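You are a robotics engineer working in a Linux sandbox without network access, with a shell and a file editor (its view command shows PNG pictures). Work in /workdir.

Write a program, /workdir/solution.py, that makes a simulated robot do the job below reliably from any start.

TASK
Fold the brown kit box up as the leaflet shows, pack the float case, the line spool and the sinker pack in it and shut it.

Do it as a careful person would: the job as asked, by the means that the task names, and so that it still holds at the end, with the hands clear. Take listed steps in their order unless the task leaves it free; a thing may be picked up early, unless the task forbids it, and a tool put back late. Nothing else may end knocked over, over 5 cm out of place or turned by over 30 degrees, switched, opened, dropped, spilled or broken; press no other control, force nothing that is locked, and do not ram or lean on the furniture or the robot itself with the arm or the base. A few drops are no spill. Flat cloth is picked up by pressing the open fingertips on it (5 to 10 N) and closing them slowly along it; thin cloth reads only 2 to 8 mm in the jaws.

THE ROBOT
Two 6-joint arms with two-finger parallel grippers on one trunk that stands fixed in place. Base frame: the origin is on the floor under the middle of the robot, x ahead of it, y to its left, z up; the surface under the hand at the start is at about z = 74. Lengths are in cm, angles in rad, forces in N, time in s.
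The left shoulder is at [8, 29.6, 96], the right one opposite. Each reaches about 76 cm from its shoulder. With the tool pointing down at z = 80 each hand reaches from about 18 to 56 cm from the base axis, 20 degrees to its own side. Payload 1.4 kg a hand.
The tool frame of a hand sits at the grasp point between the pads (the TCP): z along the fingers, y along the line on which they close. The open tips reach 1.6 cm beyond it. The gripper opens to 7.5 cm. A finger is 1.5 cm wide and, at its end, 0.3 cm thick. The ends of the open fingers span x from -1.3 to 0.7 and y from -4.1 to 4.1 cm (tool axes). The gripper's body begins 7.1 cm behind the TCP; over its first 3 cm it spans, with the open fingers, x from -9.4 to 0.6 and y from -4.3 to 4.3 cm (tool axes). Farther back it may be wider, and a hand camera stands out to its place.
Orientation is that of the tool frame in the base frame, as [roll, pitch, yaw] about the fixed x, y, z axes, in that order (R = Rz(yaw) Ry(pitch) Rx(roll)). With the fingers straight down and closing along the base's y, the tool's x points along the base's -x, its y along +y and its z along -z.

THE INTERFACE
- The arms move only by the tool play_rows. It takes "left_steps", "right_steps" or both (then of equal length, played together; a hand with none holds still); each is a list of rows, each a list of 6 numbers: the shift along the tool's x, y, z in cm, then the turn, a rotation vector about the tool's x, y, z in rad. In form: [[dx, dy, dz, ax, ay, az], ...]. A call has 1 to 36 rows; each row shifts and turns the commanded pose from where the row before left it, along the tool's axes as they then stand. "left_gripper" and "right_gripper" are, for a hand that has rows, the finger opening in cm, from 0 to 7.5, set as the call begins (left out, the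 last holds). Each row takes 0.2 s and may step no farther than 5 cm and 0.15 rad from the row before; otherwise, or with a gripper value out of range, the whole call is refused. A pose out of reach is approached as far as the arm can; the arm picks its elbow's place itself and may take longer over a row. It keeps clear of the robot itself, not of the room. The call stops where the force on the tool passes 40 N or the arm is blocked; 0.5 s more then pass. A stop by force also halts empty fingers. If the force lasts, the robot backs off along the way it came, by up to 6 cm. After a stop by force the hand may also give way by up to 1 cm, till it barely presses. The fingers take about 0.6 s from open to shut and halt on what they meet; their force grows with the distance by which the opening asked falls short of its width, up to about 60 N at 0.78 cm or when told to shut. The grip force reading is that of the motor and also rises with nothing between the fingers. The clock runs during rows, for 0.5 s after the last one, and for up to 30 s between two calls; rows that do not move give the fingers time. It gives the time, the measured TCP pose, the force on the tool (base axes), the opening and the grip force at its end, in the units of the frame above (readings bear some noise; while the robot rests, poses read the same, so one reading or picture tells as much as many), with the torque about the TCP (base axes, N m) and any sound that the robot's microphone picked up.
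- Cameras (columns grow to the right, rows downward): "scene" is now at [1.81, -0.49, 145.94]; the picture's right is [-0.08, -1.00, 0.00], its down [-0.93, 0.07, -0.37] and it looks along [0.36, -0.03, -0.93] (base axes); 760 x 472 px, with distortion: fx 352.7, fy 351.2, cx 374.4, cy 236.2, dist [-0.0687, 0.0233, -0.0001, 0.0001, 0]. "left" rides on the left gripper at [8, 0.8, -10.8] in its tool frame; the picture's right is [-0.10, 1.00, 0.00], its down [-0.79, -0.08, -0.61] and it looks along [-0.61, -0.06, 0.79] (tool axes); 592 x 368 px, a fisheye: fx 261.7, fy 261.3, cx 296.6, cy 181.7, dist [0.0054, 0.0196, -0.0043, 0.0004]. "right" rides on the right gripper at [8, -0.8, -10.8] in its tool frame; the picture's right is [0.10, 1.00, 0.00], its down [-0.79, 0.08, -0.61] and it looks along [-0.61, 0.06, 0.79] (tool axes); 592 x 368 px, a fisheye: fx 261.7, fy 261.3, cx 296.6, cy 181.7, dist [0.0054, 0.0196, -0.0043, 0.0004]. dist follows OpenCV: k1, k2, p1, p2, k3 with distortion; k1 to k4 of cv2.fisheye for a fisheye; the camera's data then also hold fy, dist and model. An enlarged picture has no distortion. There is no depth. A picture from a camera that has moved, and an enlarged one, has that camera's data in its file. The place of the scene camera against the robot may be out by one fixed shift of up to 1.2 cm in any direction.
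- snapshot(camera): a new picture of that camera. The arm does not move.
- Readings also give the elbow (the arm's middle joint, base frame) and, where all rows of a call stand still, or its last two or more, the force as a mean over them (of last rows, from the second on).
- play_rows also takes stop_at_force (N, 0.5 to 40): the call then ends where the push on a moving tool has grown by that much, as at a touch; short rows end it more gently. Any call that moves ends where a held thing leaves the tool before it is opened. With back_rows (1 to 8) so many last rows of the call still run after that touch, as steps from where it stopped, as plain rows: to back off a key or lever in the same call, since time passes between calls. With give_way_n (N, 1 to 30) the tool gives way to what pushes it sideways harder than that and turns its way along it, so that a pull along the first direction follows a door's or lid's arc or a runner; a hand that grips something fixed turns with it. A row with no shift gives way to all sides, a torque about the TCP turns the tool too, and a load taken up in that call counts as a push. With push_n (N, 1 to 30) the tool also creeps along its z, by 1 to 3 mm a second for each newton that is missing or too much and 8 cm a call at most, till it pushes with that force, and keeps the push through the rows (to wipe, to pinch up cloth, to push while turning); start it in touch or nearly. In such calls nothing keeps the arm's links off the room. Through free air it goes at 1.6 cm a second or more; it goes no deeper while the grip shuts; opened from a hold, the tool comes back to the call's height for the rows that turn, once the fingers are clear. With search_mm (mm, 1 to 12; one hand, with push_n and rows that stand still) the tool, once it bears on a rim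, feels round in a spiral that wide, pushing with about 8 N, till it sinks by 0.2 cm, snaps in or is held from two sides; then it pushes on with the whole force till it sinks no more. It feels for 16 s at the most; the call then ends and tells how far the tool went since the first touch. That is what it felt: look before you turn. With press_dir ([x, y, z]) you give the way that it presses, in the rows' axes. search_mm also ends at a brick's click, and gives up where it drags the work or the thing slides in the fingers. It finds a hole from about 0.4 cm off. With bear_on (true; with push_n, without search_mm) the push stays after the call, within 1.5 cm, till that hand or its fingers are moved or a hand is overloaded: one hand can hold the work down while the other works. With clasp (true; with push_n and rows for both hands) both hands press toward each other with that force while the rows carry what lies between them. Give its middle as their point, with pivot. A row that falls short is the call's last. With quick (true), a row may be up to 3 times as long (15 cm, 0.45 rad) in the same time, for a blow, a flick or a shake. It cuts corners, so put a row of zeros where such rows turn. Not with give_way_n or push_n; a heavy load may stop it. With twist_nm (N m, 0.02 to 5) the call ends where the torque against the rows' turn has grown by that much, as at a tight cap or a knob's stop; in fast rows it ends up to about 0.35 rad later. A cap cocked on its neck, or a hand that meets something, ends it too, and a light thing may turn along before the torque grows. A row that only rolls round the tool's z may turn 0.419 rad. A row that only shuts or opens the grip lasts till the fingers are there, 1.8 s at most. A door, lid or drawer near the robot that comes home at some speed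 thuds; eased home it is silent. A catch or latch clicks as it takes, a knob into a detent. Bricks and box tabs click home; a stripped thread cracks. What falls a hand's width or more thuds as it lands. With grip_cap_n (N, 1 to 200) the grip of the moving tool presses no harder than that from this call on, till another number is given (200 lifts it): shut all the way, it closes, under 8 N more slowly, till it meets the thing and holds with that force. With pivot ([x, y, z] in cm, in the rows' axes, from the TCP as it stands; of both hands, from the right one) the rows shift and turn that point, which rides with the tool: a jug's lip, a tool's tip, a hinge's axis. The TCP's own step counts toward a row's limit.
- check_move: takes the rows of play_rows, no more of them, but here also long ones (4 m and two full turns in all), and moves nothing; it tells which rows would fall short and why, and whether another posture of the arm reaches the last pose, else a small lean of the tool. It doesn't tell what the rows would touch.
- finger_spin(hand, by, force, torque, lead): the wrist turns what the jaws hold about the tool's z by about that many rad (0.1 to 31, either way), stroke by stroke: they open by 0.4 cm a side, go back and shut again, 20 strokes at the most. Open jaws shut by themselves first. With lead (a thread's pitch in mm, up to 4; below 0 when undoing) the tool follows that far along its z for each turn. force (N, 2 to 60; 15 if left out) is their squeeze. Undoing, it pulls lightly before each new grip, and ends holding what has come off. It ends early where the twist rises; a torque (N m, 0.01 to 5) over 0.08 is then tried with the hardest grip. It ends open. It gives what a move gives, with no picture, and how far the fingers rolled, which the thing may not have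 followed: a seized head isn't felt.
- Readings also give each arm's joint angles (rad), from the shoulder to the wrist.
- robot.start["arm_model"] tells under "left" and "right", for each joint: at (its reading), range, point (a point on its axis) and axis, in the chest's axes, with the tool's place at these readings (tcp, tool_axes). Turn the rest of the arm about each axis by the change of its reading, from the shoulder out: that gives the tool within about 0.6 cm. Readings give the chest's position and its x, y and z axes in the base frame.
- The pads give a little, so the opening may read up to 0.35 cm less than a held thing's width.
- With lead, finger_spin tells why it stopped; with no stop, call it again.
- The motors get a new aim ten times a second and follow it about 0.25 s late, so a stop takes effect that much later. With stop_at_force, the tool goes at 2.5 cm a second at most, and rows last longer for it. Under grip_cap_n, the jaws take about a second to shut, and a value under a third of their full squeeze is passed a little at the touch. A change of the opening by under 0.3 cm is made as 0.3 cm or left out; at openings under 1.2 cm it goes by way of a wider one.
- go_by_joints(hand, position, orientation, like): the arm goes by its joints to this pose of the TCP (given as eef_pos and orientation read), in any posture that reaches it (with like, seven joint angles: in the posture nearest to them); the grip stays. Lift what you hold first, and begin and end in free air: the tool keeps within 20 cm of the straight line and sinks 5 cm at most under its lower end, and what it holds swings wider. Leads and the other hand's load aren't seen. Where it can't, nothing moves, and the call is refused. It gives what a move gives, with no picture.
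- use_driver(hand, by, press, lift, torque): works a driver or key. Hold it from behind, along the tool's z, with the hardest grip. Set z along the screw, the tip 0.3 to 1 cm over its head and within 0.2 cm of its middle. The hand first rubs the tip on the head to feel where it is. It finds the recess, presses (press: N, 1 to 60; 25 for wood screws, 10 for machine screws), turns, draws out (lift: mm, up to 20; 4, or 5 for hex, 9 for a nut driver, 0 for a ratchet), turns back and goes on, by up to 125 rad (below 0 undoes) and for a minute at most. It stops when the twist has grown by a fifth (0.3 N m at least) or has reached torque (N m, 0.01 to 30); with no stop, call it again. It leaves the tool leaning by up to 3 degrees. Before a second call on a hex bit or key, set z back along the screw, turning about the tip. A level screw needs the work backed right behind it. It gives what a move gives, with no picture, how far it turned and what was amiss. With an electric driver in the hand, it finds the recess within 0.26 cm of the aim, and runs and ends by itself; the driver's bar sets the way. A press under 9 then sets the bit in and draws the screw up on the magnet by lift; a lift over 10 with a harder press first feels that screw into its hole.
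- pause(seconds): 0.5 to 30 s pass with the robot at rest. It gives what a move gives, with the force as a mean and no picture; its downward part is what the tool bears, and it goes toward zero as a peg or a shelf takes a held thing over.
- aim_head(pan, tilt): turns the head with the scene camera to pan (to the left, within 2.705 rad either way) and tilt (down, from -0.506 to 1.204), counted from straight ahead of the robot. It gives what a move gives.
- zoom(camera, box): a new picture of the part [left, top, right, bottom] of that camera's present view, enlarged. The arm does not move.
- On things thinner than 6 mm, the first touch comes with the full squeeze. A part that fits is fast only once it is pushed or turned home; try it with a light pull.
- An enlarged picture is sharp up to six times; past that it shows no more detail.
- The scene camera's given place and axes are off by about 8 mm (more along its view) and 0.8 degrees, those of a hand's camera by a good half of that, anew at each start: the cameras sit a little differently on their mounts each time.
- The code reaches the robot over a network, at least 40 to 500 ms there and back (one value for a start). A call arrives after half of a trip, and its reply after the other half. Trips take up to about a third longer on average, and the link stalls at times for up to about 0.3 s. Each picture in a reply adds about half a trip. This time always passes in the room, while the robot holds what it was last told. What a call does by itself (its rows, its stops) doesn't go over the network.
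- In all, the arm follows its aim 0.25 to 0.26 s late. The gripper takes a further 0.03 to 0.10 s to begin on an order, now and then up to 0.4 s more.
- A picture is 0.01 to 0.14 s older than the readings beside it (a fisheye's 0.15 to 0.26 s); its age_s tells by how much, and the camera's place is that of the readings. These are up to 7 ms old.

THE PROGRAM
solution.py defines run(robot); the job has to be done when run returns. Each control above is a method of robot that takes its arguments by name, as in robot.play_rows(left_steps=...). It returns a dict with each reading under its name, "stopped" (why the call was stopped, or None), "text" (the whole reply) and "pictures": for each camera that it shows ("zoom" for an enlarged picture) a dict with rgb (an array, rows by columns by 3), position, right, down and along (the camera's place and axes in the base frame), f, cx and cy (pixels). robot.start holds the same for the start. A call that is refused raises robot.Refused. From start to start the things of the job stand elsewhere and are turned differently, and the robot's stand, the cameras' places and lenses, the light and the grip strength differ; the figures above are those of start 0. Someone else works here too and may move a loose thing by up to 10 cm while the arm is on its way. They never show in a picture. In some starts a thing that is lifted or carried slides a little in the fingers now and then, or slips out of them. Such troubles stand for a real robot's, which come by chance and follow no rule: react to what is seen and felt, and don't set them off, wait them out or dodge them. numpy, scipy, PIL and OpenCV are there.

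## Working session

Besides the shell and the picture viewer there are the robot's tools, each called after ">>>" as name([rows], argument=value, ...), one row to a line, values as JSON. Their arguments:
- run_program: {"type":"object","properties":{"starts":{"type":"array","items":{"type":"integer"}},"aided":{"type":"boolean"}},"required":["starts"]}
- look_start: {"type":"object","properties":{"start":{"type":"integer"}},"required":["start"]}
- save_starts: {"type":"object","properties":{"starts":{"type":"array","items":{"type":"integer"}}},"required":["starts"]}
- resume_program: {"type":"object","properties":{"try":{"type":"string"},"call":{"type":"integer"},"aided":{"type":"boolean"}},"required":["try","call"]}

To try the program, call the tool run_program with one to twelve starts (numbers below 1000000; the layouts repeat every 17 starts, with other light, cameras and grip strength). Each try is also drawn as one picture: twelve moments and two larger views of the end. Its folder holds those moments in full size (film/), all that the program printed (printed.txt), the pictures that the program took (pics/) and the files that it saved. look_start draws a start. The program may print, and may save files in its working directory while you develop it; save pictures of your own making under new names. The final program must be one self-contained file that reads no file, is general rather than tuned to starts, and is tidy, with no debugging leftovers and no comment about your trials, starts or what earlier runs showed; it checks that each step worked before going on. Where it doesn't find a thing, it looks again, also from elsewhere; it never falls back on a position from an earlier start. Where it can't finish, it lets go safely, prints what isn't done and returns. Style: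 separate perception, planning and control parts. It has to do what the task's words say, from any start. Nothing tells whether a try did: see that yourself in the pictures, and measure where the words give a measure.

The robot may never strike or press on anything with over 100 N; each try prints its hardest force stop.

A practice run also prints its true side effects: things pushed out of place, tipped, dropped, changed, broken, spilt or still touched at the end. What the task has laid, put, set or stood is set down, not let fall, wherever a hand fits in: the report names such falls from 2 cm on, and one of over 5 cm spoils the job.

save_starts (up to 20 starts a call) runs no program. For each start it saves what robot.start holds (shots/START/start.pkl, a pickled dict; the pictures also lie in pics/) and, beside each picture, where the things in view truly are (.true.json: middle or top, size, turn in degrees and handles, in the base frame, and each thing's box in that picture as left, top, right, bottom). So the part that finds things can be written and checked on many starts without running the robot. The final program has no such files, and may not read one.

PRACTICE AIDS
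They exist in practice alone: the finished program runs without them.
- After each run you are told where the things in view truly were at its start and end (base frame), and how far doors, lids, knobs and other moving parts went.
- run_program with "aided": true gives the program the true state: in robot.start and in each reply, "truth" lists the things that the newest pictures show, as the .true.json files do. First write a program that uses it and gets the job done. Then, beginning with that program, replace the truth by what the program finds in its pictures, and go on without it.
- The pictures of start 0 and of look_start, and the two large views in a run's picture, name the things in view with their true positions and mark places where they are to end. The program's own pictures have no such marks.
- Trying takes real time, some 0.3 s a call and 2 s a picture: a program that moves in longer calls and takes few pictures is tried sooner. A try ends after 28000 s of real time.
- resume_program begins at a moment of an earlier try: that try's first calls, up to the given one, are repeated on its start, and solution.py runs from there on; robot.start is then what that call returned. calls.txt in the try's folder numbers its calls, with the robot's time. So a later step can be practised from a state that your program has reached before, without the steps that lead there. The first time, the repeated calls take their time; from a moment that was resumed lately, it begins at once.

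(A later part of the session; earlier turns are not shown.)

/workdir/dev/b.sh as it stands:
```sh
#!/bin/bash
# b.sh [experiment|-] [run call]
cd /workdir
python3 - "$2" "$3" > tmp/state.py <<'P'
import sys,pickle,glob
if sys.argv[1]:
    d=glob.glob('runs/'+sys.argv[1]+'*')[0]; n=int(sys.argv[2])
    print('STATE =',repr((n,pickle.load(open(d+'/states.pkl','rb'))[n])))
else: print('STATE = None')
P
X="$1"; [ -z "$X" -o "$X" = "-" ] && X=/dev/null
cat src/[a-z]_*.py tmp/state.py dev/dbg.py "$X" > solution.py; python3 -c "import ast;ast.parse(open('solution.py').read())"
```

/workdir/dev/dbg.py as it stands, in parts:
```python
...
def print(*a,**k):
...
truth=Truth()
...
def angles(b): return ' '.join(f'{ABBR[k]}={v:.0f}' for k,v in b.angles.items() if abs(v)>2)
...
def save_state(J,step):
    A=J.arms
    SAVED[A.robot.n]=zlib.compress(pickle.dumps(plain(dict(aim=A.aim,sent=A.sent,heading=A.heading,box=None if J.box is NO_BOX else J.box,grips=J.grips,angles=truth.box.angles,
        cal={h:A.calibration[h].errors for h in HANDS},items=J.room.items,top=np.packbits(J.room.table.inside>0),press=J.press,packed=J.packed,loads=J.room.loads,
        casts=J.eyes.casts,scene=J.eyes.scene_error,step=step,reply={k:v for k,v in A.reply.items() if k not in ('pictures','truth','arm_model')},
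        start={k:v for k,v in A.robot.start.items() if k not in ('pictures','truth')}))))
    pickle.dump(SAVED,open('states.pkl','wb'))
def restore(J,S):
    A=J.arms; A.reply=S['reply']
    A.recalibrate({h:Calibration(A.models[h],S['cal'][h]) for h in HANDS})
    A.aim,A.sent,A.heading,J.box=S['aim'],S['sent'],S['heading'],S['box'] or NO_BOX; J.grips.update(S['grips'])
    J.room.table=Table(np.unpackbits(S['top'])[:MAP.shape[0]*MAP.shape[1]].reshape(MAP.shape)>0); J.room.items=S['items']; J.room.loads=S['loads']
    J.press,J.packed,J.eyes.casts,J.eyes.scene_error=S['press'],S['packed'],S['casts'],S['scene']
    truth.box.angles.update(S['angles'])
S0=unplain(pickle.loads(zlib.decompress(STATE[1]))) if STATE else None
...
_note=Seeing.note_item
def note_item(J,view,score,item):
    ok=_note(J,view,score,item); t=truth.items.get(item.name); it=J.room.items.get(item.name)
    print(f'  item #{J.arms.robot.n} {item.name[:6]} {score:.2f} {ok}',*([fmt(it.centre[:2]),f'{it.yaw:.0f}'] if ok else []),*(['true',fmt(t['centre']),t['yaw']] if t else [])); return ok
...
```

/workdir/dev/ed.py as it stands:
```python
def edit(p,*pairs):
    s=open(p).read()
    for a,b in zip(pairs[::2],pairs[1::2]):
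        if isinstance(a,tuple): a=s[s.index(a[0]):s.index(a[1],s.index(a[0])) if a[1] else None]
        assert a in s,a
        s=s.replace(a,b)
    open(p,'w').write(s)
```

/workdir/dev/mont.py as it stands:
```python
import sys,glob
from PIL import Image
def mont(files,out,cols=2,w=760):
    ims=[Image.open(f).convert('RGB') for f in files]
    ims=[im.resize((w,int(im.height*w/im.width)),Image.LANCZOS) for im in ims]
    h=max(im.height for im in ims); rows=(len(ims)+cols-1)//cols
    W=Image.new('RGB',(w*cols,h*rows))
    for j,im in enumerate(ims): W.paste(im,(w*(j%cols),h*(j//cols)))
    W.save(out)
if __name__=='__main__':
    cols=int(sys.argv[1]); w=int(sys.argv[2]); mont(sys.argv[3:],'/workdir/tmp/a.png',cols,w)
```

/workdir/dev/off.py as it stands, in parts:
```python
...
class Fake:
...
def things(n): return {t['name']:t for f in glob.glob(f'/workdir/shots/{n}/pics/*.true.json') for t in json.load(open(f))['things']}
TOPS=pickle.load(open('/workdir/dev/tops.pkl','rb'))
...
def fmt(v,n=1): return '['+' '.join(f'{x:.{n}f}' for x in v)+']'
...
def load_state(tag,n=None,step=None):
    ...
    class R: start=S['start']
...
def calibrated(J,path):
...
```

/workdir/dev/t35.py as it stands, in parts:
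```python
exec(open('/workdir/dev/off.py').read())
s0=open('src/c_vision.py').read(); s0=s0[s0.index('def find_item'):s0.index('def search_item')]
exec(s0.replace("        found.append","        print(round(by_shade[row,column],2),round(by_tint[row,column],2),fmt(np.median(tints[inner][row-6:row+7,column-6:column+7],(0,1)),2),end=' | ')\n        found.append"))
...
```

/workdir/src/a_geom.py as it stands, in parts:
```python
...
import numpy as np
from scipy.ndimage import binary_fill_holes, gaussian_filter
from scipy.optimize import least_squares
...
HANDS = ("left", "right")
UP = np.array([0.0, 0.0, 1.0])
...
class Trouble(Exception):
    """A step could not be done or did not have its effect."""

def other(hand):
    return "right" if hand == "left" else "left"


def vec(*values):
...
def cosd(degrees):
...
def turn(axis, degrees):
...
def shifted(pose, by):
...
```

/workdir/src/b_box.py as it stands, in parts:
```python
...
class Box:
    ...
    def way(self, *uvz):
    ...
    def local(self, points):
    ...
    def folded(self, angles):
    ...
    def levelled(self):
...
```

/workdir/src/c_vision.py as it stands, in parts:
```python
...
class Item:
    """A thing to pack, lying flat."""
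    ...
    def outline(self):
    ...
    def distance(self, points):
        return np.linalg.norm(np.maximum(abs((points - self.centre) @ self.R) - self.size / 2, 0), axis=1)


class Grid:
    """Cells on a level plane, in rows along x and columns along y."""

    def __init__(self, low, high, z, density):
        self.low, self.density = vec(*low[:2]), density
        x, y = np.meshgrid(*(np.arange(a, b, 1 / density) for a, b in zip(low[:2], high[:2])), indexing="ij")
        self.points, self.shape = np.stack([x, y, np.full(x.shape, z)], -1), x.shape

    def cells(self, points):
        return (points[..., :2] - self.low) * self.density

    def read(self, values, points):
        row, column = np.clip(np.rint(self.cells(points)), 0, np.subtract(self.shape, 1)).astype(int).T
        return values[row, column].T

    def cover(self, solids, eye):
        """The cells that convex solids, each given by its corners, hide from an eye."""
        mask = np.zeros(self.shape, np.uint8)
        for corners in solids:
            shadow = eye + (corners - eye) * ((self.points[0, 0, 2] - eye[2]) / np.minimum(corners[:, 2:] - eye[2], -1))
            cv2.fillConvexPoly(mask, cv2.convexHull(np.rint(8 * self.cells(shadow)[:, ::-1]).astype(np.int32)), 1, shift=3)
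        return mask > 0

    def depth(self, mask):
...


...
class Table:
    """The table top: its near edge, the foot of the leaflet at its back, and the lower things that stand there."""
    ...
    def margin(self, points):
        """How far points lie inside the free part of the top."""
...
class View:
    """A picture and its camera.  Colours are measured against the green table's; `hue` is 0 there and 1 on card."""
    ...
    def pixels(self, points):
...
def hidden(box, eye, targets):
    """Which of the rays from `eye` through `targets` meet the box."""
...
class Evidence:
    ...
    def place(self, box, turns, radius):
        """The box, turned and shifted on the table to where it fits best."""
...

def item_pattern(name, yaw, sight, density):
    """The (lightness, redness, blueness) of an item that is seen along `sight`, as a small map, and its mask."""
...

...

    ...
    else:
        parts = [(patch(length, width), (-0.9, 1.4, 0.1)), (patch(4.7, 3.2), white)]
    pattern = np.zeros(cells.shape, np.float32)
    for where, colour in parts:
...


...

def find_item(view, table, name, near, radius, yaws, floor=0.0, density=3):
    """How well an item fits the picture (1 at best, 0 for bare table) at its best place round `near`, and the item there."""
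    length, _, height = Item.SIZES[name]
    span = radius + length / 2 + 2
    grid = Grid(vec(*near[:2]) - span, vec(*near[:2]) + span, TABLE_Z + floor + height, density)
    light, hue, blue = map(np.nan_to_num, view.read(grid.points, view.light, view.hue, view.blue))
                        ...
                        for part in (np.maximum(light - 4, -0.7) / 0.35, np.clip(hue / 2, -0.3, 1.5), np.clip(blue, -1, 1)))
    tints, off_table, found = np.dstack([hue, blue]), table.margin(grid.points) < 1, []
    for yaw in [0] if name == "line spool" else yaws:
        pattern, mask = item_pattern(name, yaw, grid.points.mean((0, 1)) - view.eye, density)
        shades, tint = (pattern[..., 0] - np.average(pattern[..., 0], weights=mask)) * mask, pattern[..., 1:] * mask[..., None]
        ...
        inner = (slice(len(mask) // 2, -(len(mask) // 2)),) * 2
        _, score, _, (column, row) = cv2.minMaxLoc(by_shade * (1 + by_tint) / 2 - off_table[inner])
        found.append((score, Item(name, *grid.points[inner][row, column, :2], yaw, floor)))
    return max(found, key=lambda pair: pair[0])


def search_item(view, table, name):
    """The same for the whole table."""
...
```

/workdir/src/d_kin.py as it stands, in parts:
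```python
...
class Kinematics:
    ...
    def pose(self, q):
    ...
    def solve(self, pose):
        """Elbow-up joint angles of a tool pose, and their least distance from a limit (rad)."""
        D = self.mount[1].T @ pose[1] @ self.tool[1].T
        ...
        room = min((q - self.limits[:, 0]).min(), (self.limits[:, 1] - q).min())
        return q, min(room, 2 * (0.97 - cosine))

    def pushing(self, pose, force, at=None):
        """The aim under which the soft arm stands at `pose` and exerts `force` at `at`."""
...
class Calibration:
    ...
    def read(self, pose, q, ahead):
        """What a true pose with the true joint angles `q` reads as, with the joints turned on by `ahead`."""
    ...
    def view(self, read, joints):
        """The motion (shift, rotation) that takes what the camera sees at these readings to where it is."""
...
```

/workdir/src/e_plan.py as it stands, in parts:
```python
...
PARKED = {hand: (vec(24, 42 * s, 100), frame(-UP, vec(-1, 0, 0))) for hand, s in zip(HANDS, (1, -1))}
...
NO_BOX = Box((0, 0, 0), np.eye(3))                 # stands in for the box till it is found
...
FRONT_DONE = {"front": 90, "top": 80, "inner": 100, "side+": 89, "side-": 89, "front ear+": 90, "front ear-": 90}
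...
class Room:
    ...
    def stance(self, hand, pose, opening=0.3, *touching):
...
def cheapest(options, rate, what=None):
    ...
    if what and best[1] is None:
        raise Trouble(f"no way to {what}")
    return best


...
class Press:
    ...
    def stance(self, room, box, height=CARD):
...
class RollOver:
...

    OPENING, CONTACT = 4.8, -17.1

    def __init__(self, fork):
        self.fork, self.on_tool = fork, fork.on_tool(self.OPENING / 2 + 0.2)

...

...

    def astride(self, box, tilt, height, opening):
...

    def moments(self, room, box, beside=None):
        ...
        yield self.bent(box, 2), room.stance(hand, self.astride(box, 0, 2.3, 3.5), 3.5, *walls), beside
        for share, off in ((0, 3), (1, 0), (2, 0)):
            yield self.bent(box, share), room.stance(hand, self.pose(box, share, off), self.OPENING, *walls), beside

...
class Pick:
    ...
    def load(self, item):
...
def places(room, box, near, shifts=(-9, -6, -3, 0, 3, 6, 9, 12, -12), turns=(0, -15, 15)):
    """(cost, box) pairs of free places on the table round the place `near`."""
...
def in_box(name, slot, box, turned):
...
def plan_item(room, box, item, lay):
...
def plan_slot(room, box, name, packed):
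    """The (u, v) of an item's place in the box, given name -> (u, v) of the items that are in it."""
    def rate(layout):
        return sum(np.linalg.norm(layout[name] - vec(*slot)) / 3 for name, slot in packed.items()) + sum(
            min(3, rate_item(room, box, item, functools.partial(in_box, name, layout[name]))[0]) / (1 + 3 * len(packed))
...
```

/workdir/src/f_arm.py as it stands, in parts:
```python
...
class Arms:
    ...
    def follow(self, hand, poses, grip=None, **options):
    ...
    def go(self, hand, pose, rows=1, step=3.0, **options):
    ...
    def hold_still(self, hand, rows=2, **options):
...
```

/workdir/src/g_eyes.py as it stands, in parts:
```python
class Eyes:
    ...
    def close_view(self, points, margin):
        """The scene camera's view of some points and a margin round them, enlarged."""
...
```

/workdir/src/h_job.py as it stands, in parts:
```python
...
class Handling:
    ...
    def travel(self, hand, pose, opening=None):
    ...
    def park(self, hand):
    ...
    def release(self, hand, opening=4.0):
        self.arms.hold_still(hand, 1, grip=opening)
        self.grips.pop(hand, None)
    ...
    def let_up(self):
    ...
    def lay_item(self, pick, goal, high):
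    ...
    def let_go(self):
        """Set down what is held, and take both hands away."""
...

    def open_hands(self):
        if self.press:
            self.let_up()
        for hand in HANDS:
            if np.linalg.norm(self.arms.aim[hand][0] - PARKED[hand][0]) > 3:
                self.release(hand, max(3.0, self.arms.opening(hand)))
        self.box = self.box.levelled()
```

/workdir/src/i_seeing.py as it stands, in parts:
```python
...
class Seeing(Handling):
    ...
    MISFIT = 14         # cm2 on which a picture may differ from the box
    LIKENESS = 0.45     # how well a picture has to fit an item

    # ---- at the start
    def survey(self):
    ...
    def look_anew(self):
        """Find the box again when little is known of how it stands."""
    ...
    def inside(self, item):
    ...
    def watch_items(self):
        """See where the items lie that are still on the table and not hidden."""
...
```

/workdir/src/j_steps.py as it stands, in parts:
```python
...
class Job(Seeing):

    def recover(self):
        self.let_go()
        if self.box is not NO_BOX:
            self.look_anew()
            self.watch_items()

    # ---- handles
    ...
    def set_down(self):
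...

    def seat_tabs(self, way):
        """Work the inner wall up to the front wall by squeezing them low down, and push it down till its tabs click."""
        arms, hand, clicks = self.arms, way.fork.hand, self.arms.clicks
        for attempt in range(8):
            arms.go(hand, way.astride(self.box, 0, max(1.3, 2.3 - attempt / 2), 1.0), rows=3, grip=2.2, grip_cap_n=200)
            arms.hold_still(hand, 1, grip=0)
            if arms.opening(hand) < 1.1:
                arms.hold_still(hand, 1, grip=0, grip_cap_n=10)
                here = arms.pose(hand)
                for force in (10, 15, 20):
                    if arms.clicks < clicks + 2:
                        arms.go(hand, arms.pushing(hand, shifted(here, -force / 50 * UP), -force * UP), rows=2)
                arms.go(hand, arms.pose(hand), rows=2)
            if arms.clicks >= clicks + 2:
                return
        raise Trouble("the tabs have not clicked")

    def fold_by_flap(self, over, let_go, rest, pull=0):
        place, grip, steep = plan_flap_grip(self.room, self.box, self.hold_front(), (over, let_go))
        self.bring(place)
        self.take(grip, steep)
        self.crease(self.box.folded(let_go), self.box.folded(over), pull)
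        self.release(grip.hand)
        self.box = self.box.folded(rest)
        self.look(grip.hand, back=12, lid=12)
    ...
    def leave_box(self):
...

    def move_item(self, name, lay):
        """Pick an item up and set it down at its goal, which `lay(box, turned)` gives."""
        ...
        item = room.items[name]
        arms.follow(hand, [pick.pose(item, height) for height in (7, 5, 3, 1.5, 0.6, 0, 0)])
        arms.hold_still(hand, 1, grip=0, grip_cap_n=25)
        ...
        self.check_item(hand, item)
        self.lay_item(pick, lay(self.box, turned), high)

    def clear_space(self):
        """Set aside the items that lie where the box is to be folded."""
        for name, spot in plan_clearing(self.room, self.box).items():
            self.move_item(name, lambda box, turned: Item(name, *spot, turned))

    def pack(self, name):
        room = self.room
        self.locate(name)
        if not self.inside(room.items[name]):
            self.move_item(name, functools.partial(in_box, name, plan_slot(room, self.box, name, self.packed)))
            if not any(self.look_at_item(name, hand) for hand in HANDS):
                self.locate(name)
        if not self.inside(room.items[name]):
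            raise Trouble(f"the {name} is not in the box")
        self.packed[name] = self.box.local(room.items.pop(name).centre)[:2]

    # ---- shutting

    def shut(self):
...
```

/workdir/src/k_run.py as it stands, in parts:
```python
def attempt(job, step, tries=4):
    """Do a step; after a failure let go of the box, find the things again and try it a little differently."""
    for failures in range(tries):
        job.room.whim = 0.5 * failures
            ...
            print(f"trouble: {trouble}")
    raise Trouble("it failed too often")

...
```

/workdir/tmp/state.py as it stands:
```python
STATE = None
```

```bash
cd /workdir && cat > tmp/e.py <<'E'
exec(open('dev/ed.py').read())
edit('src/a_geom.py','from scipy.ndimage import binary_fill_holes, gaussian_filter','from scipy.ndimage import binary_fill_holes, gaussian_filter',
'''def other(hand):''','''class NoWay(Trouble):
    """The hands cannot get at a thing where it stands."""


def other(hand):''')
edit('src/d_kin.py','return q, min(room, 2 * (0.97 - cosine))','return q, min(room, (abs(upper) + abs(fore) - 0.3 - abs(span)) / 12)',
'and their least distance from a limit (rad)."""','and their least distance from a limit (rad; 12 cm of stretch count as 1)."""')
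edit('src/e_plan.py','raise Trouble(f"no way to {what}")','raise NoWay(f"no way to {what}")',
'''    OPENING, CONTACT = 4.8, -17.1
''','''    OPENING, CONTACT = 4.8, -17.1
    TILT, GAP = 50, 2.75       # the hand's tilt and opening when a pad presses on the wall's top
''',
'''        for share, off in ((0, 3), (1, 0), (2, 0)):''','''        yield box.folded(FRONT_DONE), room.stance(hand, self.astride(box, self.TILT, 2.6, self.GAP), self.GAP, *walls), beside
        for share, off in ((0, 3), (1, 0), (2, 0)):''')
edit('src/j_steps.py',('    def seat_tabs(self, way):','    def fold_by_flap'),'''    def seat_tabs(self, way):
        """Squeeze the inner wall up to the front wall, so that its tabs come over their slots, and press it down till they click."""
        arms, hand, box = self.arms, way.fork.hand, self.box

        def press(pose, *forces):
            for force in forces:
                if not self.locked():
                    arms.go(hand, arms.pushing(hand, pose, -force * UP), rows=3)
            arms.go(hand, arms.pose(hand), rows=2)

        for attempt in range(8):
            arms.go(hand, way.astride(box, 0, max(1.4, 2.3 - attempt / 2), 1.0), rows=3, grip=2.2, grip_cap_n=200)
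            arms.hold_still(hand, 1, grip=0)
            if arms.opening(hand) < 1.1 and not self.locked():
                arms.hold_still(hand, 1, grip=0, grip_cap_n=10)
                press(shifted(arms.pose(hand), -0.3 * UP), 10, 15)
                if not self.locked():
                    arms.follow(hand, [way.astride(box, tilt, 3.2, way.GAP) for tilt in (0, way.TILT)], way.GAP, grip_cap_n=200)
                    press(way.astride(box, way.TILT, 2.6, way.GAP), 12, 20, 27)
            if self.locked():
                return
        raise Trouble("the tabs have not clicked")

''','''    def recover(self):
        self.let_go()
        if self.box is not NO_BOX:
            self.look_anew()
            self.watch_items()
''','''    def locked(self):
        """Whether both tabs of the inner wall have been heard to click."""
        return self.arms.clicks >= 2

    def recover(self, trouble):
        """Let go, find the things again, and put them elsewhere if the hands did not get at them."""
        self.let_go()
        if self.box is not NO_BOX:
            self.look_anew()
            self.watch_items()
        if isinstance(trouble, NoWay):
            if self.locked():
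                self.leave_box()
            else:
                self.clear_space()
                if self.box.angles["front ear-"] > 60:
                    self.set_down()
''')
edit('src/k_run.py',('    for failures in','    raise Trouble("it failed'),'''    last = None
    for failures in range(tries):
        job.room.whim = 0.5 * failures
        try:
            if last:
                job.recover(last)
            return step()
        except (Trouble, job.arms.robot.Refused) as trouble:
            print(f"trouble: {trouble}")
            last = trouble
''')
edit('src/h_job.py',('    def open_hands(self):','        self.box = self.box.levelled()\n'),'''    def open_hands(self):
        """A hand that pins the box down leaves last."""
        for hand in HANDS:
            if np.linalg.norm(self.arms.aim[hand][0] - PARKED[hand][0]) > 3 and not (self.press and self.press.hand == hand):
                opening = self.arms.opening(hand)
                self.release(hand, max(4.5, opening) if opening > 0.1 else 0)
        if self.press:
            self.let_up()
''','self.arms.hold_still(hand, 1, grip=opening)','self.arms.hold_still(hand, 1, grip=opening, grip_cap_n=200)')
E
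python3 tmp/e.py; grep -n gaussian_filter src/*.py; grep -n "item\|^==" runs/054_start0/log.txt | sed -n '/== 16/,$p' | cut -c1-120 | head -20; ls runs/054_start0/pics | grep png | sed -n '/^3[6-9]\|^40/p' | tr '\n' ' '
```

```text
src/a_geom.py:9:from scipy.ndimage import binary_fill_holes, gaussian_filter
278:== 16 pack the float case #347 658s (38.9,3.0,180) F=90 T=80 I=99 B=31 L=18 fl=70 s+=89 w+=88 fe+=90 be+=92 s-=89 w-
279:  item #349 float  0.60 True [36.2 37.4] 345 true [36.0 37.2 74.9] -15.0
280:  item #349 line s 0.77 True [49.1 39.2] 0 true [48.9 38.9 74.8] -88.0
281:  item #349 sinker 0.81 True [33.6 -31.9] 105 true [33.6 -32.0 74.9] -76.0
284:  item #352 float  0.43 True [36.6 37.4] 345 true [36.0 37.2 74.9] -15.0
294:  item #364 float  0.30 True [39.4 -0.4] 0 true [38.5 -0.6 75.2] 0.0
295:== 17 pack the line spool #364 687s (39.0,3.0,180) F=90 T=80 I=99 B=31 L=18 fl=70 s+=89 w+=88 fe+=90 be+=92 s-=89 w-
296:  item #366 line s 0.41 False true [48.9 38.9 74.8] -88.0
297:  item #366 sinker 0.81 True [33.6 -31.9] 105 true [33.6 -32.0 74.9] -76.0
299:  item #368 line s 0.71 True [49.2 39.1] 0 true [48.9 38.9 74.8] -88.0
300:  item #369 line s 0.70 True [49.2 39.2] 0 true [48.9 38.9 74.8] -88.0
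301:  item #369 sinker 0.82 True [33.6 -32.0] 105 true [33.6 -32.0 74.9] -76.0
303:  item #371 line s 0.36 False true [48.9 38.9 74.8] -88.0
305:  item #374 line s 0.69 True [48.9 39.1] 0 true [48.9 38.9 74.8] -88.0
306:  item #374 sinker 0.83 True [33.7 -32.0] 105 true [33.6 -32.0 74.9] -76.0
308:  item #376 line s 0.36 False true [48.9 38.9 74.8] -88.0
310:  item #379 line s 0.69 True [48.9 39.1] 0 true [48.9 38.9 74.8] -88.0
311:  item #379 sinker 0.79 True [33.7 -32.0] 105 true [33.6 -32.0 74.9] -76.0
313:  item #381 line s 0.36 False true [48.9 38.9 74.8] -88.0
315:  item #384 line s 0.69 True [48.9 39.1] 0 true [48.9 38.9 74.8] -88.0
362_zoom.png 363_left.png 364_right.png 369_zoom.png 370_left.png 371_right.png 380_zoom.png 381_left.png 382_right.png 383_zoom.png 384_left.png 385_right.png 389_zoom.png 390_left.png 391_right.png 392_scene.png 393_zoom.png 396_left.png 402_zoom.png 403_left.png 404_right.png 408_left.png 409_scene.png 
```

```bash
cd /workdir && cat > tmp/e.py <<'E'
exec(open('dev/ed.py').read())
edit('src/a_geom.py',', gaussian_filter','')
edit('src/c_vision.py','- self.size / 2, 0), axis=1)','- self.size / 2, 0), axis=-1)',
('def find_item(','    length, _, height'),'''def find_item(view, vacant, name, near, radius, yaws, floor=0.0, density=3):
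    """How well an item fits the picture (1 at best, 0 for bare table) at its best place round `near`, and the item there.

    `vacant(points)` tells where the item's middle can be."""
''','tints, off_table, found = np.dstack([hue, blue]), table.margin(grid.points) < 1, []','tints, taken, found = np.dstack([hue, blue]), ~vacant(grid.points), []',
'- off_table[inner])','- taken[inner])',
('def search_item',None),'''def search_item(view, vacant, name, table):
    """The same for the whole table."""
    return max((find_item(view, vacant, name, ((table.edge + table.back) / 2, y), 25, range(0, 360, 15)) for y in (-42, 0, 42)),
               key=lambda pair: pair[0])
''')
E
python3 tmp/e.py; cat > dev/t37.py <<'E'
exec(open('/workdir/dev/off.py').read())
J=load_state('054_start0',step=17); T=J.room.table; vac=lambda p:T.margin(p)>1
for f,c in (('392_scene',(36,37.2)),('393_zoom',(36,37.2)),('396_left',(36,37.2)),('408_left',(38.5,-.6)),('409_scene',(38.5,-.6)),('413_scene',(38.5,-.6)),('416_scene',(38.5,-.6))):
    p=f'runs/054_start0/pics/{f}.png'
    try: v=calibrated(J,p)
    except FileNotFoundError: continue
    s,it=find_item(v,vac,'float case',c,12,np.arange(0,360,15)); g,fine=find_item(v,vac,'float case',it.centre,1.5,it.yaw+np.arange(-12,13,3),density=7)
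    print(f,f'{s:.2f} {g:.2f}',fine.centre,fine.yaw,[f'{k[:2]} {find_item(v,vac,k,c,14,np.arange(0,360,15))[0]:.2f}' for k in ('line spool','sinker pack')])
E
python3 dev/t37.py; python3 dev/mont.py 2 520 runs/054_start0/pics/{396_left,408_left}.png
```

```text
392_scene 0.66 0.71 [36.33 37.44 74.9 ] 342 ['li 0.80', 'si 0.48']
393_zoom 0.66 0.73 [36.1  37.39 74.9 ] 345 ['li 0.32', 'si 0.48']
396_left 0.38 0.39 [29.38 42.96 74.9 ] 348 ['li 0.72', 'si 0.41']
408_left 0.55 0.62 [39.17 -0.41 74.9 ] 0 ['li 0.56', 'si 0.44']
409_scene 0.37 0.41 [35.93  1.11 74.9 ] 78 ['li 0.47', 'si 0.54']
413_scene 0.61 0.68 [38.88 -0.41 74.9 ] -3 ['li 0.51', 'si 0.52']
```

View /workdir/tmp/a.png

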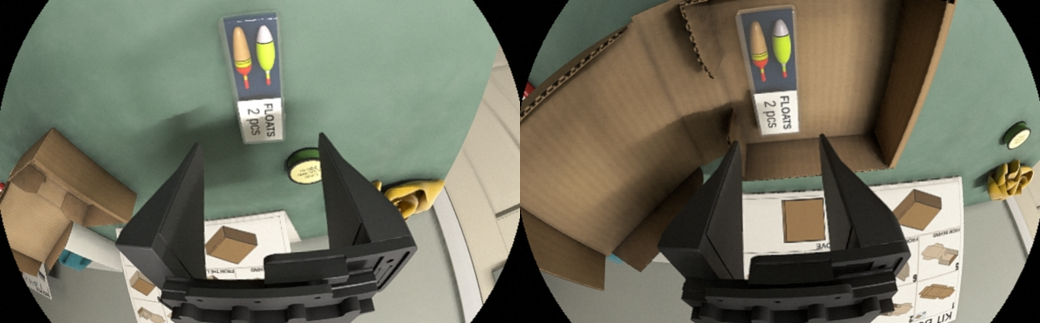

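```bash
cd /workdir && cat > dev/t38.py <<'E'
exec(open('/workdir/dev/off.py').read())
J=load_state('054_start0',step=17); T=J.room.table; vac=lambda p:T.margin(p)>1
rows=[]
for f,c,yaw in (('393_zoom',(36,37.2),345),('396_left',(36,37.2),345),('408_left',(38.7,-.5),0)):
    v=calibrated(J,f'runs/054_start0/pics/{f}.png')
    pat,m=item_pattern('float case',yaw,vec(*c,75.8)-v.eye,10); h=(len(m)-1)/20
    g=Grid(vec(*c)-h,vec(*c)+h+.01,75.8,10); light,hue,blue=map(np.nan_to_num,v.read(g.points,v.light,v.hue,v.blue))
    print(f,v.cast,v.eye,find_item(v,vac,'float case',c,1.5,yaw+np.arange(-12,13,3),density=7)[0])
    rows.append(np.hstack([np.clip(128+90*x[:len(m),35:len(m)-35],0,255) for x in (np.maximum(light-4,-.7)/.35*.5,hue/2,blue,pat[...,0],pat[...,1],pat[...,2])]))
Image.fromarray(np.hstack(rows[:2]).astype(np.uint8)).save('tmp/a.png')
E
python3 dev/t38.py
```

```text
393_zoom [np.float32(-0.14587402), np.float32(-0.13486528)] [  2.23   0.02 147.6 ] 0.7308701276779175
396_left [np.float32(-0.1519556), np.float32(-0.13995838)] [25.94 41.2  91.06] 0.44092896580696106
408_left [np.float32(-0.14493847), np.float32(-0.13404417)] [27.97  0.5  92.03] 0.6297067999839783
```

View /workdir/tmp/a.png

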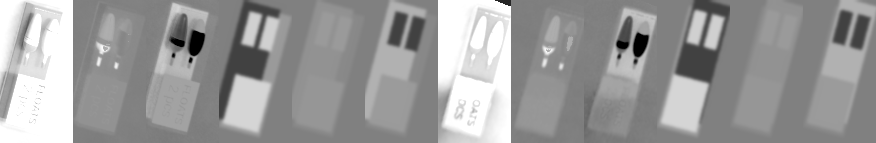

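```bash
cd /workdir && cat > dev/t38.py <<'E'
exec(open('/workdir/dev/off.py').read())
J=load_state('054_start0',step=17); T=J.room.table
rows=[]
for f,c,yaw in (('393_zoom',(36,37.2),345),('396_left',(36,37.2),345),('408_left',(38.7,-.5),0)):
    v=calibrated(J,f'runs/054_start0/pics/{f}.png'); R=turn(UP,yaw)
    g=Grid((-4,-8),(4,8),0,20); P=vec(*c,75.8+.3*(yaw==0))+g.points[...,[1,0,2]]@R.T
    px=v.pixels(P).astype(np.float32); im=cv2.remap(v.lens['rgb'],px[...,0],px[...,1],cv2.INTER_LINEAR)
    cv2.rectangle(im,(35,38),(285,122),(255,0,0),1); rows.append(im); print(R.T@(v.eye-vec(*c,75.8)))
Image.fromarray(np.hstack(rows)).save('tmp/a.png')
E
python3 dev/t38.py
```

```text
[-22.99 -44.65  71.8 ]
[-10.75   1.26  15.26]
[-10.73   1.    16.23]
```

View /workdir/tmp/a.png

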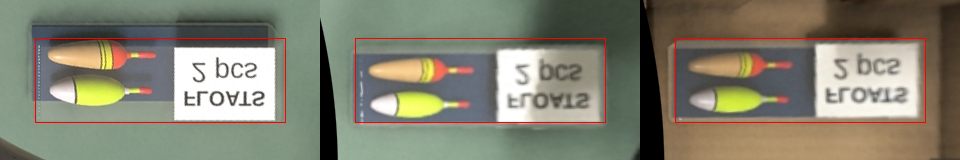

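```bash
cd /workdir && cat > tmp/e.py <<'E'
exec(open('dev/ed.py').read())
edit('src/c_vision.py',('def item_pattern','    else:\n        parts = [(patch(length, width), (-0.9'),'''def item_pattern(name, yaw, eye, density):
    """The (lightness, redness, blueness) of an item as a small map, and its mask; `eye` is counted from the middle of its top."""
    length, width, height = Item.SIZES[name]
    half = np.ceil((np.hypot(length, width) / 2 + 0.5) * density) / density
    cells, white = Grid((-half, -half), (half + 0.01, half + 0.01), 0, density).points, (0.95, 0.25, 0.3)

    def seen(depth):
        return ((cells + (cells - eye) * depth / eye[2]) @ turn(UP, yaw))[..., :2]

    def patch(length, width, u=0.0, v=0.0, depth=0.0):
        return (abs(seen(depth) - (u, v)) < (length / 2, width / 2)).all(2)

    if name == "float case":
        parts = [(patch(length, width), (0.2, 0.1, 0.1)), (patch(length - 0.4, width - 0.4, depth=height - 0.2), (-0.5, 0.15, 0.55)),
                 *((patch(3.7, 1.2, -3.4, v, 0.7), (0.9, 0.3, -0.7)) for v in (-0.9, 0.9)), (patch(5.1, 3.7, 3.3), white)]
    elif name == "line spool":
        top, foot = (np.linalg.norm(seen(depth), axis=2) for depth in (0, height))
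        parts = [(top < 3.2, (-0.1, 0, 0)), (foot < length / 2, (-0.9, 0.05, -0.4)), (top < length / 2, (-0.5, 0.15, -0.05)),
                 (top < 2.25, (0.95, 0.3, -0.3))]
''','grid.points.mean((0, 1)) - view.eye','view.eye - grid.points.mean((0, 1))')
E
python3 tmp/e.py; cat > dev/t39.py <<'E'
exec(open('/workdir/dev/off.py').read())
import os
if not os.path.exists('tmp/itemviews.pkl'):
    D=[]
    for n in (0,3,8,15):
        J=load_state(f'054_start{n}',step=1)
        for f in sorted(glob.glob(f'runs/054_start{n}/pics/*.png')):
            k=int(os.path.basename(f)[:3])
            if not (3<k<60 or n==0 and 390<k<425): continue
            v=calibrated(J,f)
            for name in Item.SIZES:
                t=things(n)[name]; c=vec(*t['centre']); yaw=t['yaw']
                if n==0 and k>400 and name=='float case': c,yaw=vec(38.6,-.5,75.2),0
                px=v.pixels(Item(name,*c[:2],yaw).outline()); H,W=v.hue.shape
                if (px>8).all() and (px<(W-8,H-8)).all() and (np.linalg.norm(v.eye-c)<32 or v.eye[2]>140) and ('fisheye' not in str(v.lens.get('model')) or (abs(px[:,0]-W/2)<240).all() and px[:,1].max()<200): D.append((n,os.path.basename(f)[:-4],name,c,yaw,v))
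    pickle.dump(D,open('tmp/itemviews.pkl','wb'))
D=pickle.load(open('tmp/itemviews.pkl','rb')); vac=lambda p:np.ones(p.shape[:2],bool)
for name in Item.SIZES:
    o=[]
    for n,f,k,c,yaw,v in D:
        if k==name:
            s,it=max((find_item(v,vac,k,c,1.5,y+np.arange(-6,7,3),density=7) for y in (yaw,yaw+180)),key=lambda p:p[0]); o.append(f'{n}:{f[:5]} {s:.2f}/{np.linalg.norm((it.centre-c)[:2]):.1f}')
    print(name,' '.join(o))
E
python3 dev/t39.py
```

```text
Traceback (most recent call last):
  File "/workdir/dev/t39.py", line 6, in <module>
    J=load_state(f'054_start{n}',step=1)
  File "<string>", line 29, in load_state
IndexError: list index out of range
```

```bash
cd /workdir && sed -i "s/,step=1)/,step=2)/" dev/t39.py && python3 dev/t39.py
```

```text
float case 0:005_s 0.73/0.3 0:006_s 0.73/0.3 0:007_z 0.73/0.3 0:010_z 0.74/0.3 0:052_z 0.74/0.3 0:053_s 0.72/0.3 0:054_s 0.72/0.3 0:056_z 0.32/0.2 0:392_s 0.74/0.3 0:393_z 0.76/0.1 0:402_z 0.23/2.9 0:409_s 0.26/0.1 0:413_s 0.74/0.2 0:417_s 0.74/0.2 0:422_s 0.74/0.2 3:005_s 0.77/0.2 3:006_s 0.77/0.2 3:007_z 0.77/0.3 3:052_s 0.77/0.2 3:053_s 0.77/0.2 3:056_z 0.23/3.7 8:005_s 0.78/0.4 8:006_s 0.78/0.4 8:007_z 0.80/0.2 8:010_z 0.80/0.2 8:051_z 0.80/0.2 8:052_s 0.78/0.4 8:053_s 0.78/0.4 8:056_z 0.19/3.0 15:005_s 0.73/0.3 15:006_s 0.72/0.3 15:007_z 0.75/0.2 15:053_s 0.72/0.3 15:054_s 0.72/0.3
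line spool 0:005_s 0.86/0.3 0:006_s 0.86/0.3 0:008_z 0.87/0.1 0:010_z 0.87/0.2 0:052_z 0.87/0.2 0:053_s 0.86/0.3 0:054_s 0.86/0.3 0:056_z -0.00/2.1 0:392_s 0.83/0.3 0:409_s 0.10/2.5 0:413_s 0.86/0.3 0:415_l 0.61/0.4 0:417_s 0.86/0.3 0:418_z 0.87/0.1 0:420_l 0.64/0.4 0:422_s 0.86/0.3 0:423_z 0.87/0.1 3:005_s 0.83/0.1 3:006_s 0.82/0.1 3:008_z 0.84/0.2 3:010_z 0.86/0.1 3:015_l 0.87/0.2 3:051_z 0.86/0.1 3:052_s 0.82/0.1 3:053_s 0.82/0.1 3:056_z 0.05/1.8 8:005_s 0.85/0.5 8:006_s 0.82/0.5 8:008_z 0.85/0.2 8:010_z 0.87/0.4 8:051_z 0.87/0.4 8:052_s 0.82/0.5 8:053_s 0.82/0.5 8:056_z -0.02/1.9 15:005_s 0.81/0.2 15:006_s 0.76/0.2 15:008_z 0.85/0.1 15:053_s 0.76/0.2 15:054_s 0.76/0.2 15:056_z 0.86/0.2
sinker pack 0:005_s 0.89/0.0 0:006_s 0.89/0.0 0:009_z 0.91/0.1 0:010_z 0.91/0.1 0:052_z 0.91/0.1 0:053_s 0.89/0.0 0:054_s 0.89/0.0 0:056_z 0.91/0.0 0:392_s 0.89/0.0 0:402_z 0.91/0.1 0:409_s 0.89/0.0 0:413_s 0.89/0.0 0:417_s 0.89/0.0 0:422_s 0.89/0.0 3:005_s 0.86/0.1 3:006_s 0.86/0.1 3:009_z 0.89/0.2 3:052_s 0.86/0.1 3:053_s 0.86/0.1 3:056_z 0.90/0.2 8:005_s 0.87/0.1 8:006_s 0.87/0.1 8:009_z 0.89/0.4 8:052_s 0.87/0.1 8:053_s 0.87/0.1 8:056_z 0.90/0.3 15:005_s 0.85/0.3 15:006_s 0.85/0.3 15:009_z 0.91/0.2 15:010_z 0.91/0.2 15:052_z 0.91/0.2 15:053_s 0.85/0.3 15:054_s 0.85/0.3 15:056_z 0.37/0.3
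```

```bash
cd /workdir && python3 dev/t37.py && cat > dev/t36.py <<'E'
exec(open('/workdir/dev/off.py').read())
worst={k:[] for k in Item.SIZES}
for n in (0,1,2,4,5,6,7,8,9,10,11,12):
    v=View(pickle.load(open(f'runs/052_start{n}/survey.pkl','rb'))['scene']); T=Table(TOPS[n]); its=[Item(j,*u['centre'][:2],u['yaw']) for j,u in things(n).items() if j in Item.SIZES]
    vac=lambda p:(T.margin(p)>1)&np.all([i.distance(p)>1.5 for i in its],0)
    for k in Item.SIZES:
        b,bad=search_item(v,vac,k,T); worst[k].append(find_item(v,vac,k,bad.centre,1.5,bad.yaw+np.arange(-12,13,3),density=7)[0])
for k in worst: print(k,fmt(worst[k],2))
E
python3 dev/t36.py
```

```text
392_scene 0.69 0.73 [36.19 37.44 74.9 ] 345 ['li 0.80', 'si 0.48']
393_zoom 0.70 0.76 [35.9  37.39 74.9 ] 345 ['li 0.33', 'si 0.48']
396_left 0.52 0.58 [36.19 37.44 74.9 ] 345 ['li 0.70', 'si 0.41']
408_left 0.67 0.74 [38.88 -0.41 74.9 ] 0 ['li 0.51', 'si 0.44']
409_scene 0.39 0.40 [35.83  0.92 74.9 ] 78 ['li 0.48', 'si 0.54']
413_scene 0.67 0.74 [38.69 -0.41 74.9 ] 0 ['li 0.50', 'si 0.52']
float case [0.49 0.49 0.50 0.48 0.49 0.46 0.48 0.50 0.50 0.50 0.48 0.49]
line spool [0.43 0.54 0.48 0.36 0.48 0.54 0.31 0.43 0.42 0.31 0.32 0.34]
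sinker pack [0.39 0.39 0.51 0.54 0.44 0.40 0.34 0.39 0.39 0.34 0.28 0.33]
```

```bash
cd /workdir && cat > tmp/e.py <<'E'
exec(open('dev/ed.py').read())
edit('src/c_vision.py','''

class Grid:''','''
    def matches(self, item):
        """Whether two sightings show it at the same place."""
        return np.linalg.norm(self.centre - item.centre) < 2 and (self.name == "line spool" or cosd(self.yaw - item.yaw) > 0.95)


class Grid:''')
edit('src/i_seeing.py','    LIKENESS = 0.45     # how well a picture has to fit an item\n','    LIKENESS = 0.63     # how well a picture has to fit an item; 0.2 less will do for a close look at its known place\n',
('    def note_item(',None),'''    def vacant(self, name):
        """A test of where an item's middle can be: on the table, and clear of the other items."""
        items = [*self.room.items.values(), *(in_box(packed, slot[:2], self.box, slot[2]) for packed, slot in self.packed.items())]
        return lambda points: np.all([self.room.table.margin(points) > 1] + [item.distance(points) > 1.5 for item in items if item.name != name], 0)

    def note_item(self, view, score, item, least=LIKENESS):
        """Refine a likely find in `view(item)`, and keep it if the item is really there."""
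        if score > least - 0.15:
            score, item = find_item(view(item), self.vacant(item.name), item.name, item.centre, 1.5, item.yaw + np.arange(-12, 13, 3), 7)
        if score > least:
            self.room.items[item.name] = item
        return score > least

    def watch_items(self):
        """See where the items lie that are not packed and not hidden."""
        view = self.eyes.view("scene")
        for name in Item.SIZES:
            if name not in self.packed:
                item, vacant = self.room.items.get(name), self.vacant(name)
                if not item or not self.note_item(lambda _: view, *find_item(view, vacant, name, item.centre, 2, [item.yaw])):
                    self.note_item(lambda found: self.eyes.close_view(found.centre, 13), *search_item(view, vacant, name, self.room.table))

    def look_at_item(self, name, hand):
        """Look for an item round its known place with a hand's camera; tells whether it was seen."""
        known, view = self.room.items[name], self.eyes.view(hand)
        score, item = find_item(view, self.vacant(name), name, known.centre, 12, known.yaw + np.arange(0, 360, 15))
        return self.note_item(lambda _: view, score, item, self.LIKENESS - 0.2 * item.matches(known))

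    def locate(self, name):
        """Find an item anew: with the scene camera, and failing that with the hands' cameras from several places."""
        self.room.items.pop(name, None)
        self.watch_items()
        for ahead, hand in itertools.product((0, 14, 22), HANDS):
            if name in self.room.items:
                return
            self.travel(hand, shifted(PARKED[hand], vec(ahead, -np.sign(PARKED[hand][0][1]) * ahead, 0)))
            view = self.eyes.view(hand)
            self.note_item(lambda _: view, *search_item(view, self.vacant(name), name, self.room.table))
            self.park(hand)
            self.watch_items()
        if name not in self.room.items:
            raise Trouble(f"the {name} is not found")
''')
edit('src/c_vision.py','yaws, floor=0.0, density=3):','yaws, density=3):','TABLE_Z + floor + height, density)','TABLE_Z + height, density)','[row, column, :2], yaw, floor)','[row, column, :2], yaw)')
edit('src/e_plan.py','given name -> (u, v) of the items that are in it','given name -> (u, v, turn) of the items that are in it','vec(*slot)) / 3','vec(*slot[:2])) / 3')
edit('src/j_steps.py',('    def move_item(','        arms.follow(hand, [pick.pose(item, height) for height in (7, 5'),'''    def reach_for(self, name, lay):
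        """Bring a hand over an item and make sure that it still lies there; returns the Pick and the turn at its goal."""
        room, unseen = self.room, None
        if name not in room.items:
            self.locate(name)
        for _ in range(5):
            item = room.items[name]
            pick, turned = plan_item(room, self.box, item, lay)
            self.park(other(pick.hand))
            self.travel(pick.hand, pick.pose(item, 7), 7.5)
            if not self.look_at_item(name, pick.hand) and not (unseen and unseen.matches(item)):
                unseen = item
                self.park(pick.hand)
                self.locate(name)
            elif room.items[name].matches(item):
                return pick, turned
        raise Trouble(f"the {name} does not stay in its place")

    def move_item(self, name, lay):
        """Pick an item up and set it down at its goal, which `lay(box, turned)` gives."""
        pick, turned = self.reach_for(name, lay)
        arms, room, hand, item = self.arms, self.room, pick.hand, self.room.items[name]
''','''        self.lay_item(pick, lay(self.box, turned), high)
''','''        self.lay_item(pick, lay(self.box, turned), high)
        if not self.look_at_item(name, hand):
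            self.park(hand)
            self.watch_items()
''',('    def pack(self, name):','    # ---- shutting'),'''    def pack(self, name):
        room = self.room
        self.watch_items()
        if name not in room.items:
            self.locate(name)
        if not self.inside(room.items[name]):
            self.move_item(name, functools.partial(in_box, name, plan_slot(room, self.box, name, self.packed)))
        if not self.inside(room.items[name]):
            raise Trouble(f"the {name} is not in the box")
        item = room.items.pop(name)
        self.packed[name] = (*self.box.local(item.centre)[:2], item.yaw - self.box.yaw)

''')
edit('dev/dbg.py','def note_item(J,view,score,item):\n    ok=_note(J,view,score,item)','def note_item(J,view,score,item,*a):\n    ok=_note(J,view,score,item,*a)',
"step=step,reply=","step=step,clicks=A.clicks,reply=","    truth.box.angles.update(S['angles'])","    truth.box.angles.update(S['angles']); A.clicks=S.get('clicks',2*(S['step']>10)); J.packed={k:(*v,0)[:3] for k,v in J.packed.items()}")
E
python3 tmp/e.py; echo 'STOP_AT=11' > dev/x11.py; dev/b.sh dev/x11.py 054_start8 193; grep -n "^== 10" runs/054_start{8,15}/log.txt | cut -c1-80
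```

```text
runs/054_start8/log.txt:150:== 10 lock the inner wall #193 354s (35.8,0.1,180) F
runs/054_start15/log.txt:149:== 10 lock the inner wall #192 382s (39.8,-3.3,0) F
```

>>> resume_program(try="054_start8", call=193, aided=true)

```text
start 8: the program ran to its end; ended at 389 s after 26 calls; force stops 0; side effects: kit box front is still touched; kit box inner is still touched; picture: runs/055_start8/film.png
truly, at the start (base frame, cm): brown kit box middle [51.2, 12.1, 74.1], turned -168.0 degrees; float case middle [49.0, 35.9, 74.9], turned 14.0 degrees; brown kit box inside top [51.2, 12.0, 74.3], turned -168.0 degrees; line spool middle [61.7, 38.6, 74.8], turned -75.0 degrees; sinker pack middle [51.8, -31.8, 74.9], turned -78.0 degrees; brown kit box right back ear middle [42.4, -0.6, 74.1], turned to 0.0 degrees (shut 90.0, open 0.0); brown kit box right side middle [40.2, 9.9, 74.1], turned to 0.0 degrees (shut 90.0, open 0.0); brown kit box right lid wing middle [45.5, -10.7, 74.1], turned to 0.0 degrees (shut 90.0, open 0.0); brown kit box right front ear middle [38.1, 20.4, 74.1], turned to -0.0 degrees (shut 90.0, open 0.0); brown kit box back wall middle [53.3, 1.6, 74.1], turned to -0.0 degrees (shut 90.0, open 0.0); brown kit box lid middle [55.4, -8.4, 74.1], turned to 0.0 degrees (shut 90.0, open 0.0); brown kit box lid flap middle [57.4, -17.9, 74.1], turned to 0.0 degrees (shut 90.0, open 0.0); brown kit box front wall middle [49.0, 22.6, 74.1], turned to -0.0 degrees (shut 90.0, open 0.0); brown kit box wall top middle [48.5, 25.5, 74.1], turned to -0.0 degrees (shut 90.0, open 0.0); brown kit box inner wall middle [47.9, 28.3, 74.1], turned to -0.0 degrees (shut 90.0, open 0.0); brown kit box left back ear middle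 [64.3, 3.9, 74.1], turned to 0.0 degrees (shut 90.0, open 0.0)
truly, at the end (base frame, cm): brown kit box middle [36.0, -0.1, 74.2], turned -179.0 degrees; float case middle [49.0, 35.9, 74.9], turned 14.0 degrees; brown kit box inside top [36.0, -0.3, 74.3], turned -179.0 degrees; line spool middle [61.7, 38.6, 74.8], turned -75.0 degrees; sinker pack middle [51.8, -31.8, 74.9], turned -78.0 degrees; brown kit box inner wall middle [35.9, 7.4, 76.8], turned to 100.1 degrees (shut 90.0, open 0.0); brown kit box front wall middle [35.9, 8.1, 76.7], turned to 89.8 degrees (shut 90.0, open 0.0); brown kit box wall top middle [35.9, 7.7, 79.3], turned to 80.3 degrees (shut 90.0, open 0.0); brown kit box right front ear middle [30.1, 7.7, 76.8], turned to 89.6 degrees (shut 90.0, open 0.0); brown kit box left front ear middle [41.6, 7.8, 76.6], turned to 89.6 degrees (shut 90.0, open 0.0); brown kit box right back ear middle [30.3, -7.9, 76.8], turned to 91.3 degrees (shut 90.0, open 0.0); brown kit box left back ear middle [41.9, -8.2, 76.6], turned to 81.7 degrees (shut 90.0, open 0.0); brown kit box right side middle [27.3, -0.2, 76.7], turned to 88.7 degrees (shut 90.0, open 0.0); brown kit box back wall middle [36.2, -10.8, 74.2], turned to -0.0 degrees (shut 90.0, open 0.0); brown kit box left side middle [44.6, 0.1, 76.7], turned to 91.5 degrees (shut 90.0, open 0.0); brown kit box lid middle [36.4, -20.8, 76.0], turned to 13.7 degrees (shut 90.0, open 0.0)
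truly, parts that move: brown kit box right back ear turns from 90 (shut) to 0 (open) degrees: 0 at the start, -6.7 to 154.8 on the way, 91.3 at the end; brown kit box right side turns from 90 (shut) to 0 (open) degrees: 0 at the start, 0 to 139.2 on the way, 88.7 at the end; brown kit box right lid wing turns from 90 (shut) to 0 (open) degrees: 0 at the start, 0 to 5.8 on the way, 1.4 at the end; brown kit box right front ear turns from 90 (shut) to 0 (open) degrees: -0 at the start, -6.7 to 143.9 on the way, 89.6 at the end; brown kit box back wall turns from 90 (shut) to 0 (open) degrees: -0 at the start, -2 to 2 on the way, -0 at the end; brown kit box lid turns from 90 (shut) to 0 (open) degrees: 0 at the start, 0 to 47.8 on the way, 13.7 at the end; brown kit box lid flap turns from 90 (shut) to 0 (open) degrees: 0 at the start, 0 to 39.2 on the way, 19.6 at the end; brown kit box front wall turns from 90 (shut) to 0 (open) degrees: -0 at the start, -1.5 to 90.5 on the way, 89.8 at the end
```

```bash
cd /workdir && tail -n +9 runs/055_start8/log.txt | cut -c1-140; dev/b.sh dev/x11.py 054_start15 192
```

```text
  #203 370s l3[-0.2 -7.5 2.5] F[-1 -1 0] w2.0/2 T=89 I=70 s+=89 fe+=90 s-=89
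!! 203 stopped in row 3 (left hand): the held thing left the tool; the commanded pose is now the measured one [-1 -1 -0] [0 0 1]
  #204 371s r4[0.7 2.8 0.4] F[-0 -0 1] w0.0/43 be-=85
!! 204 stopped in row 1 (left hand): the held thing left the tool; the commanded pose is now the measured one [-0 -0 1] [-0 -0 -1]
  #205 372s l2[-0.2 -7.6 2.5] F[-1 2 -0] w2.0/2 
  #206 373s r4[0.9 3.6 -0.2] F[-2 1 -25] w0.0/43 F=89 s-=92 be-=82 B[36.0 -0.1]181
  #207 374s l1[-0.3 -7.6 2.5] F[0 -2 -0] w2.0/3 
  #208 376s l1[-0.2 -7.7 2.5] F[-2 3 -3] w1.3/46 F=90 T=72 I=99
  #209 377s l3[-0.4 -7.4 2.4] F[-1 -0 -3] w2.2/1 T=73 I=85
  #210 378s l1[-0.3 -8.0 2.4] F[-2 3 -5] w0.9/57 T=71 I=109
  #211 379s l1[-0.3 -8.0 2.4] F[-2 2 -4] w0.9/12 
  #212 380s l3[-0.1 -8.0 2.2] F[-1 1 -13] w0.9/13 T=78 I=102
  #213 382s l3[-0.0 -8.1 1.6] F[1 -1 -10] w0.9/10 T=80 I=100 heard: click, click
  #214 383s l2[-0.4 -8.1 1.7] F[-0 1 0] w0.9/9 
  #215 384s l1[-0.4 -8.1 1.7] F[1 0 0] w2.4/0 F=90 I=99
  #216 385s l3[0.2 -8.0 2.1] F[1 -1 -0] w2.4/0 
  #217 386s l1[0.2 -8.0 2.1] F[0 0 0] w0.9/57 I=100
  #218 387s r2[0.9 3.1 0.2] F[-1 0 1] w0.0/44 
  #219 389s r5[1.1 3.7 7.7] F[-1 -1 0] w0.0/43 
== 11 fold the back wall #219 389s (35.7,0.0,180) F=90 T=80 I=100 L=14 fl=20 s+=89 w+=1 fe+=90 be+=91 s-=92 fe-=90 be-=82 B[36.0 -0.1]181
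Traceback (most recent call last):
File "solution.py", line 2507, in run
File "solution.py", line 2363, in run
File "solution.py", line 2492, in attempt
SystemError: stop

END 219 389s cpu 1 F=90 T=80 I=100 L=14 fl=20 s+=89 w+=1 fe+=90 be+=91 s-=92 fe-=90 be-=82 B[36.0 -0.1]181
```

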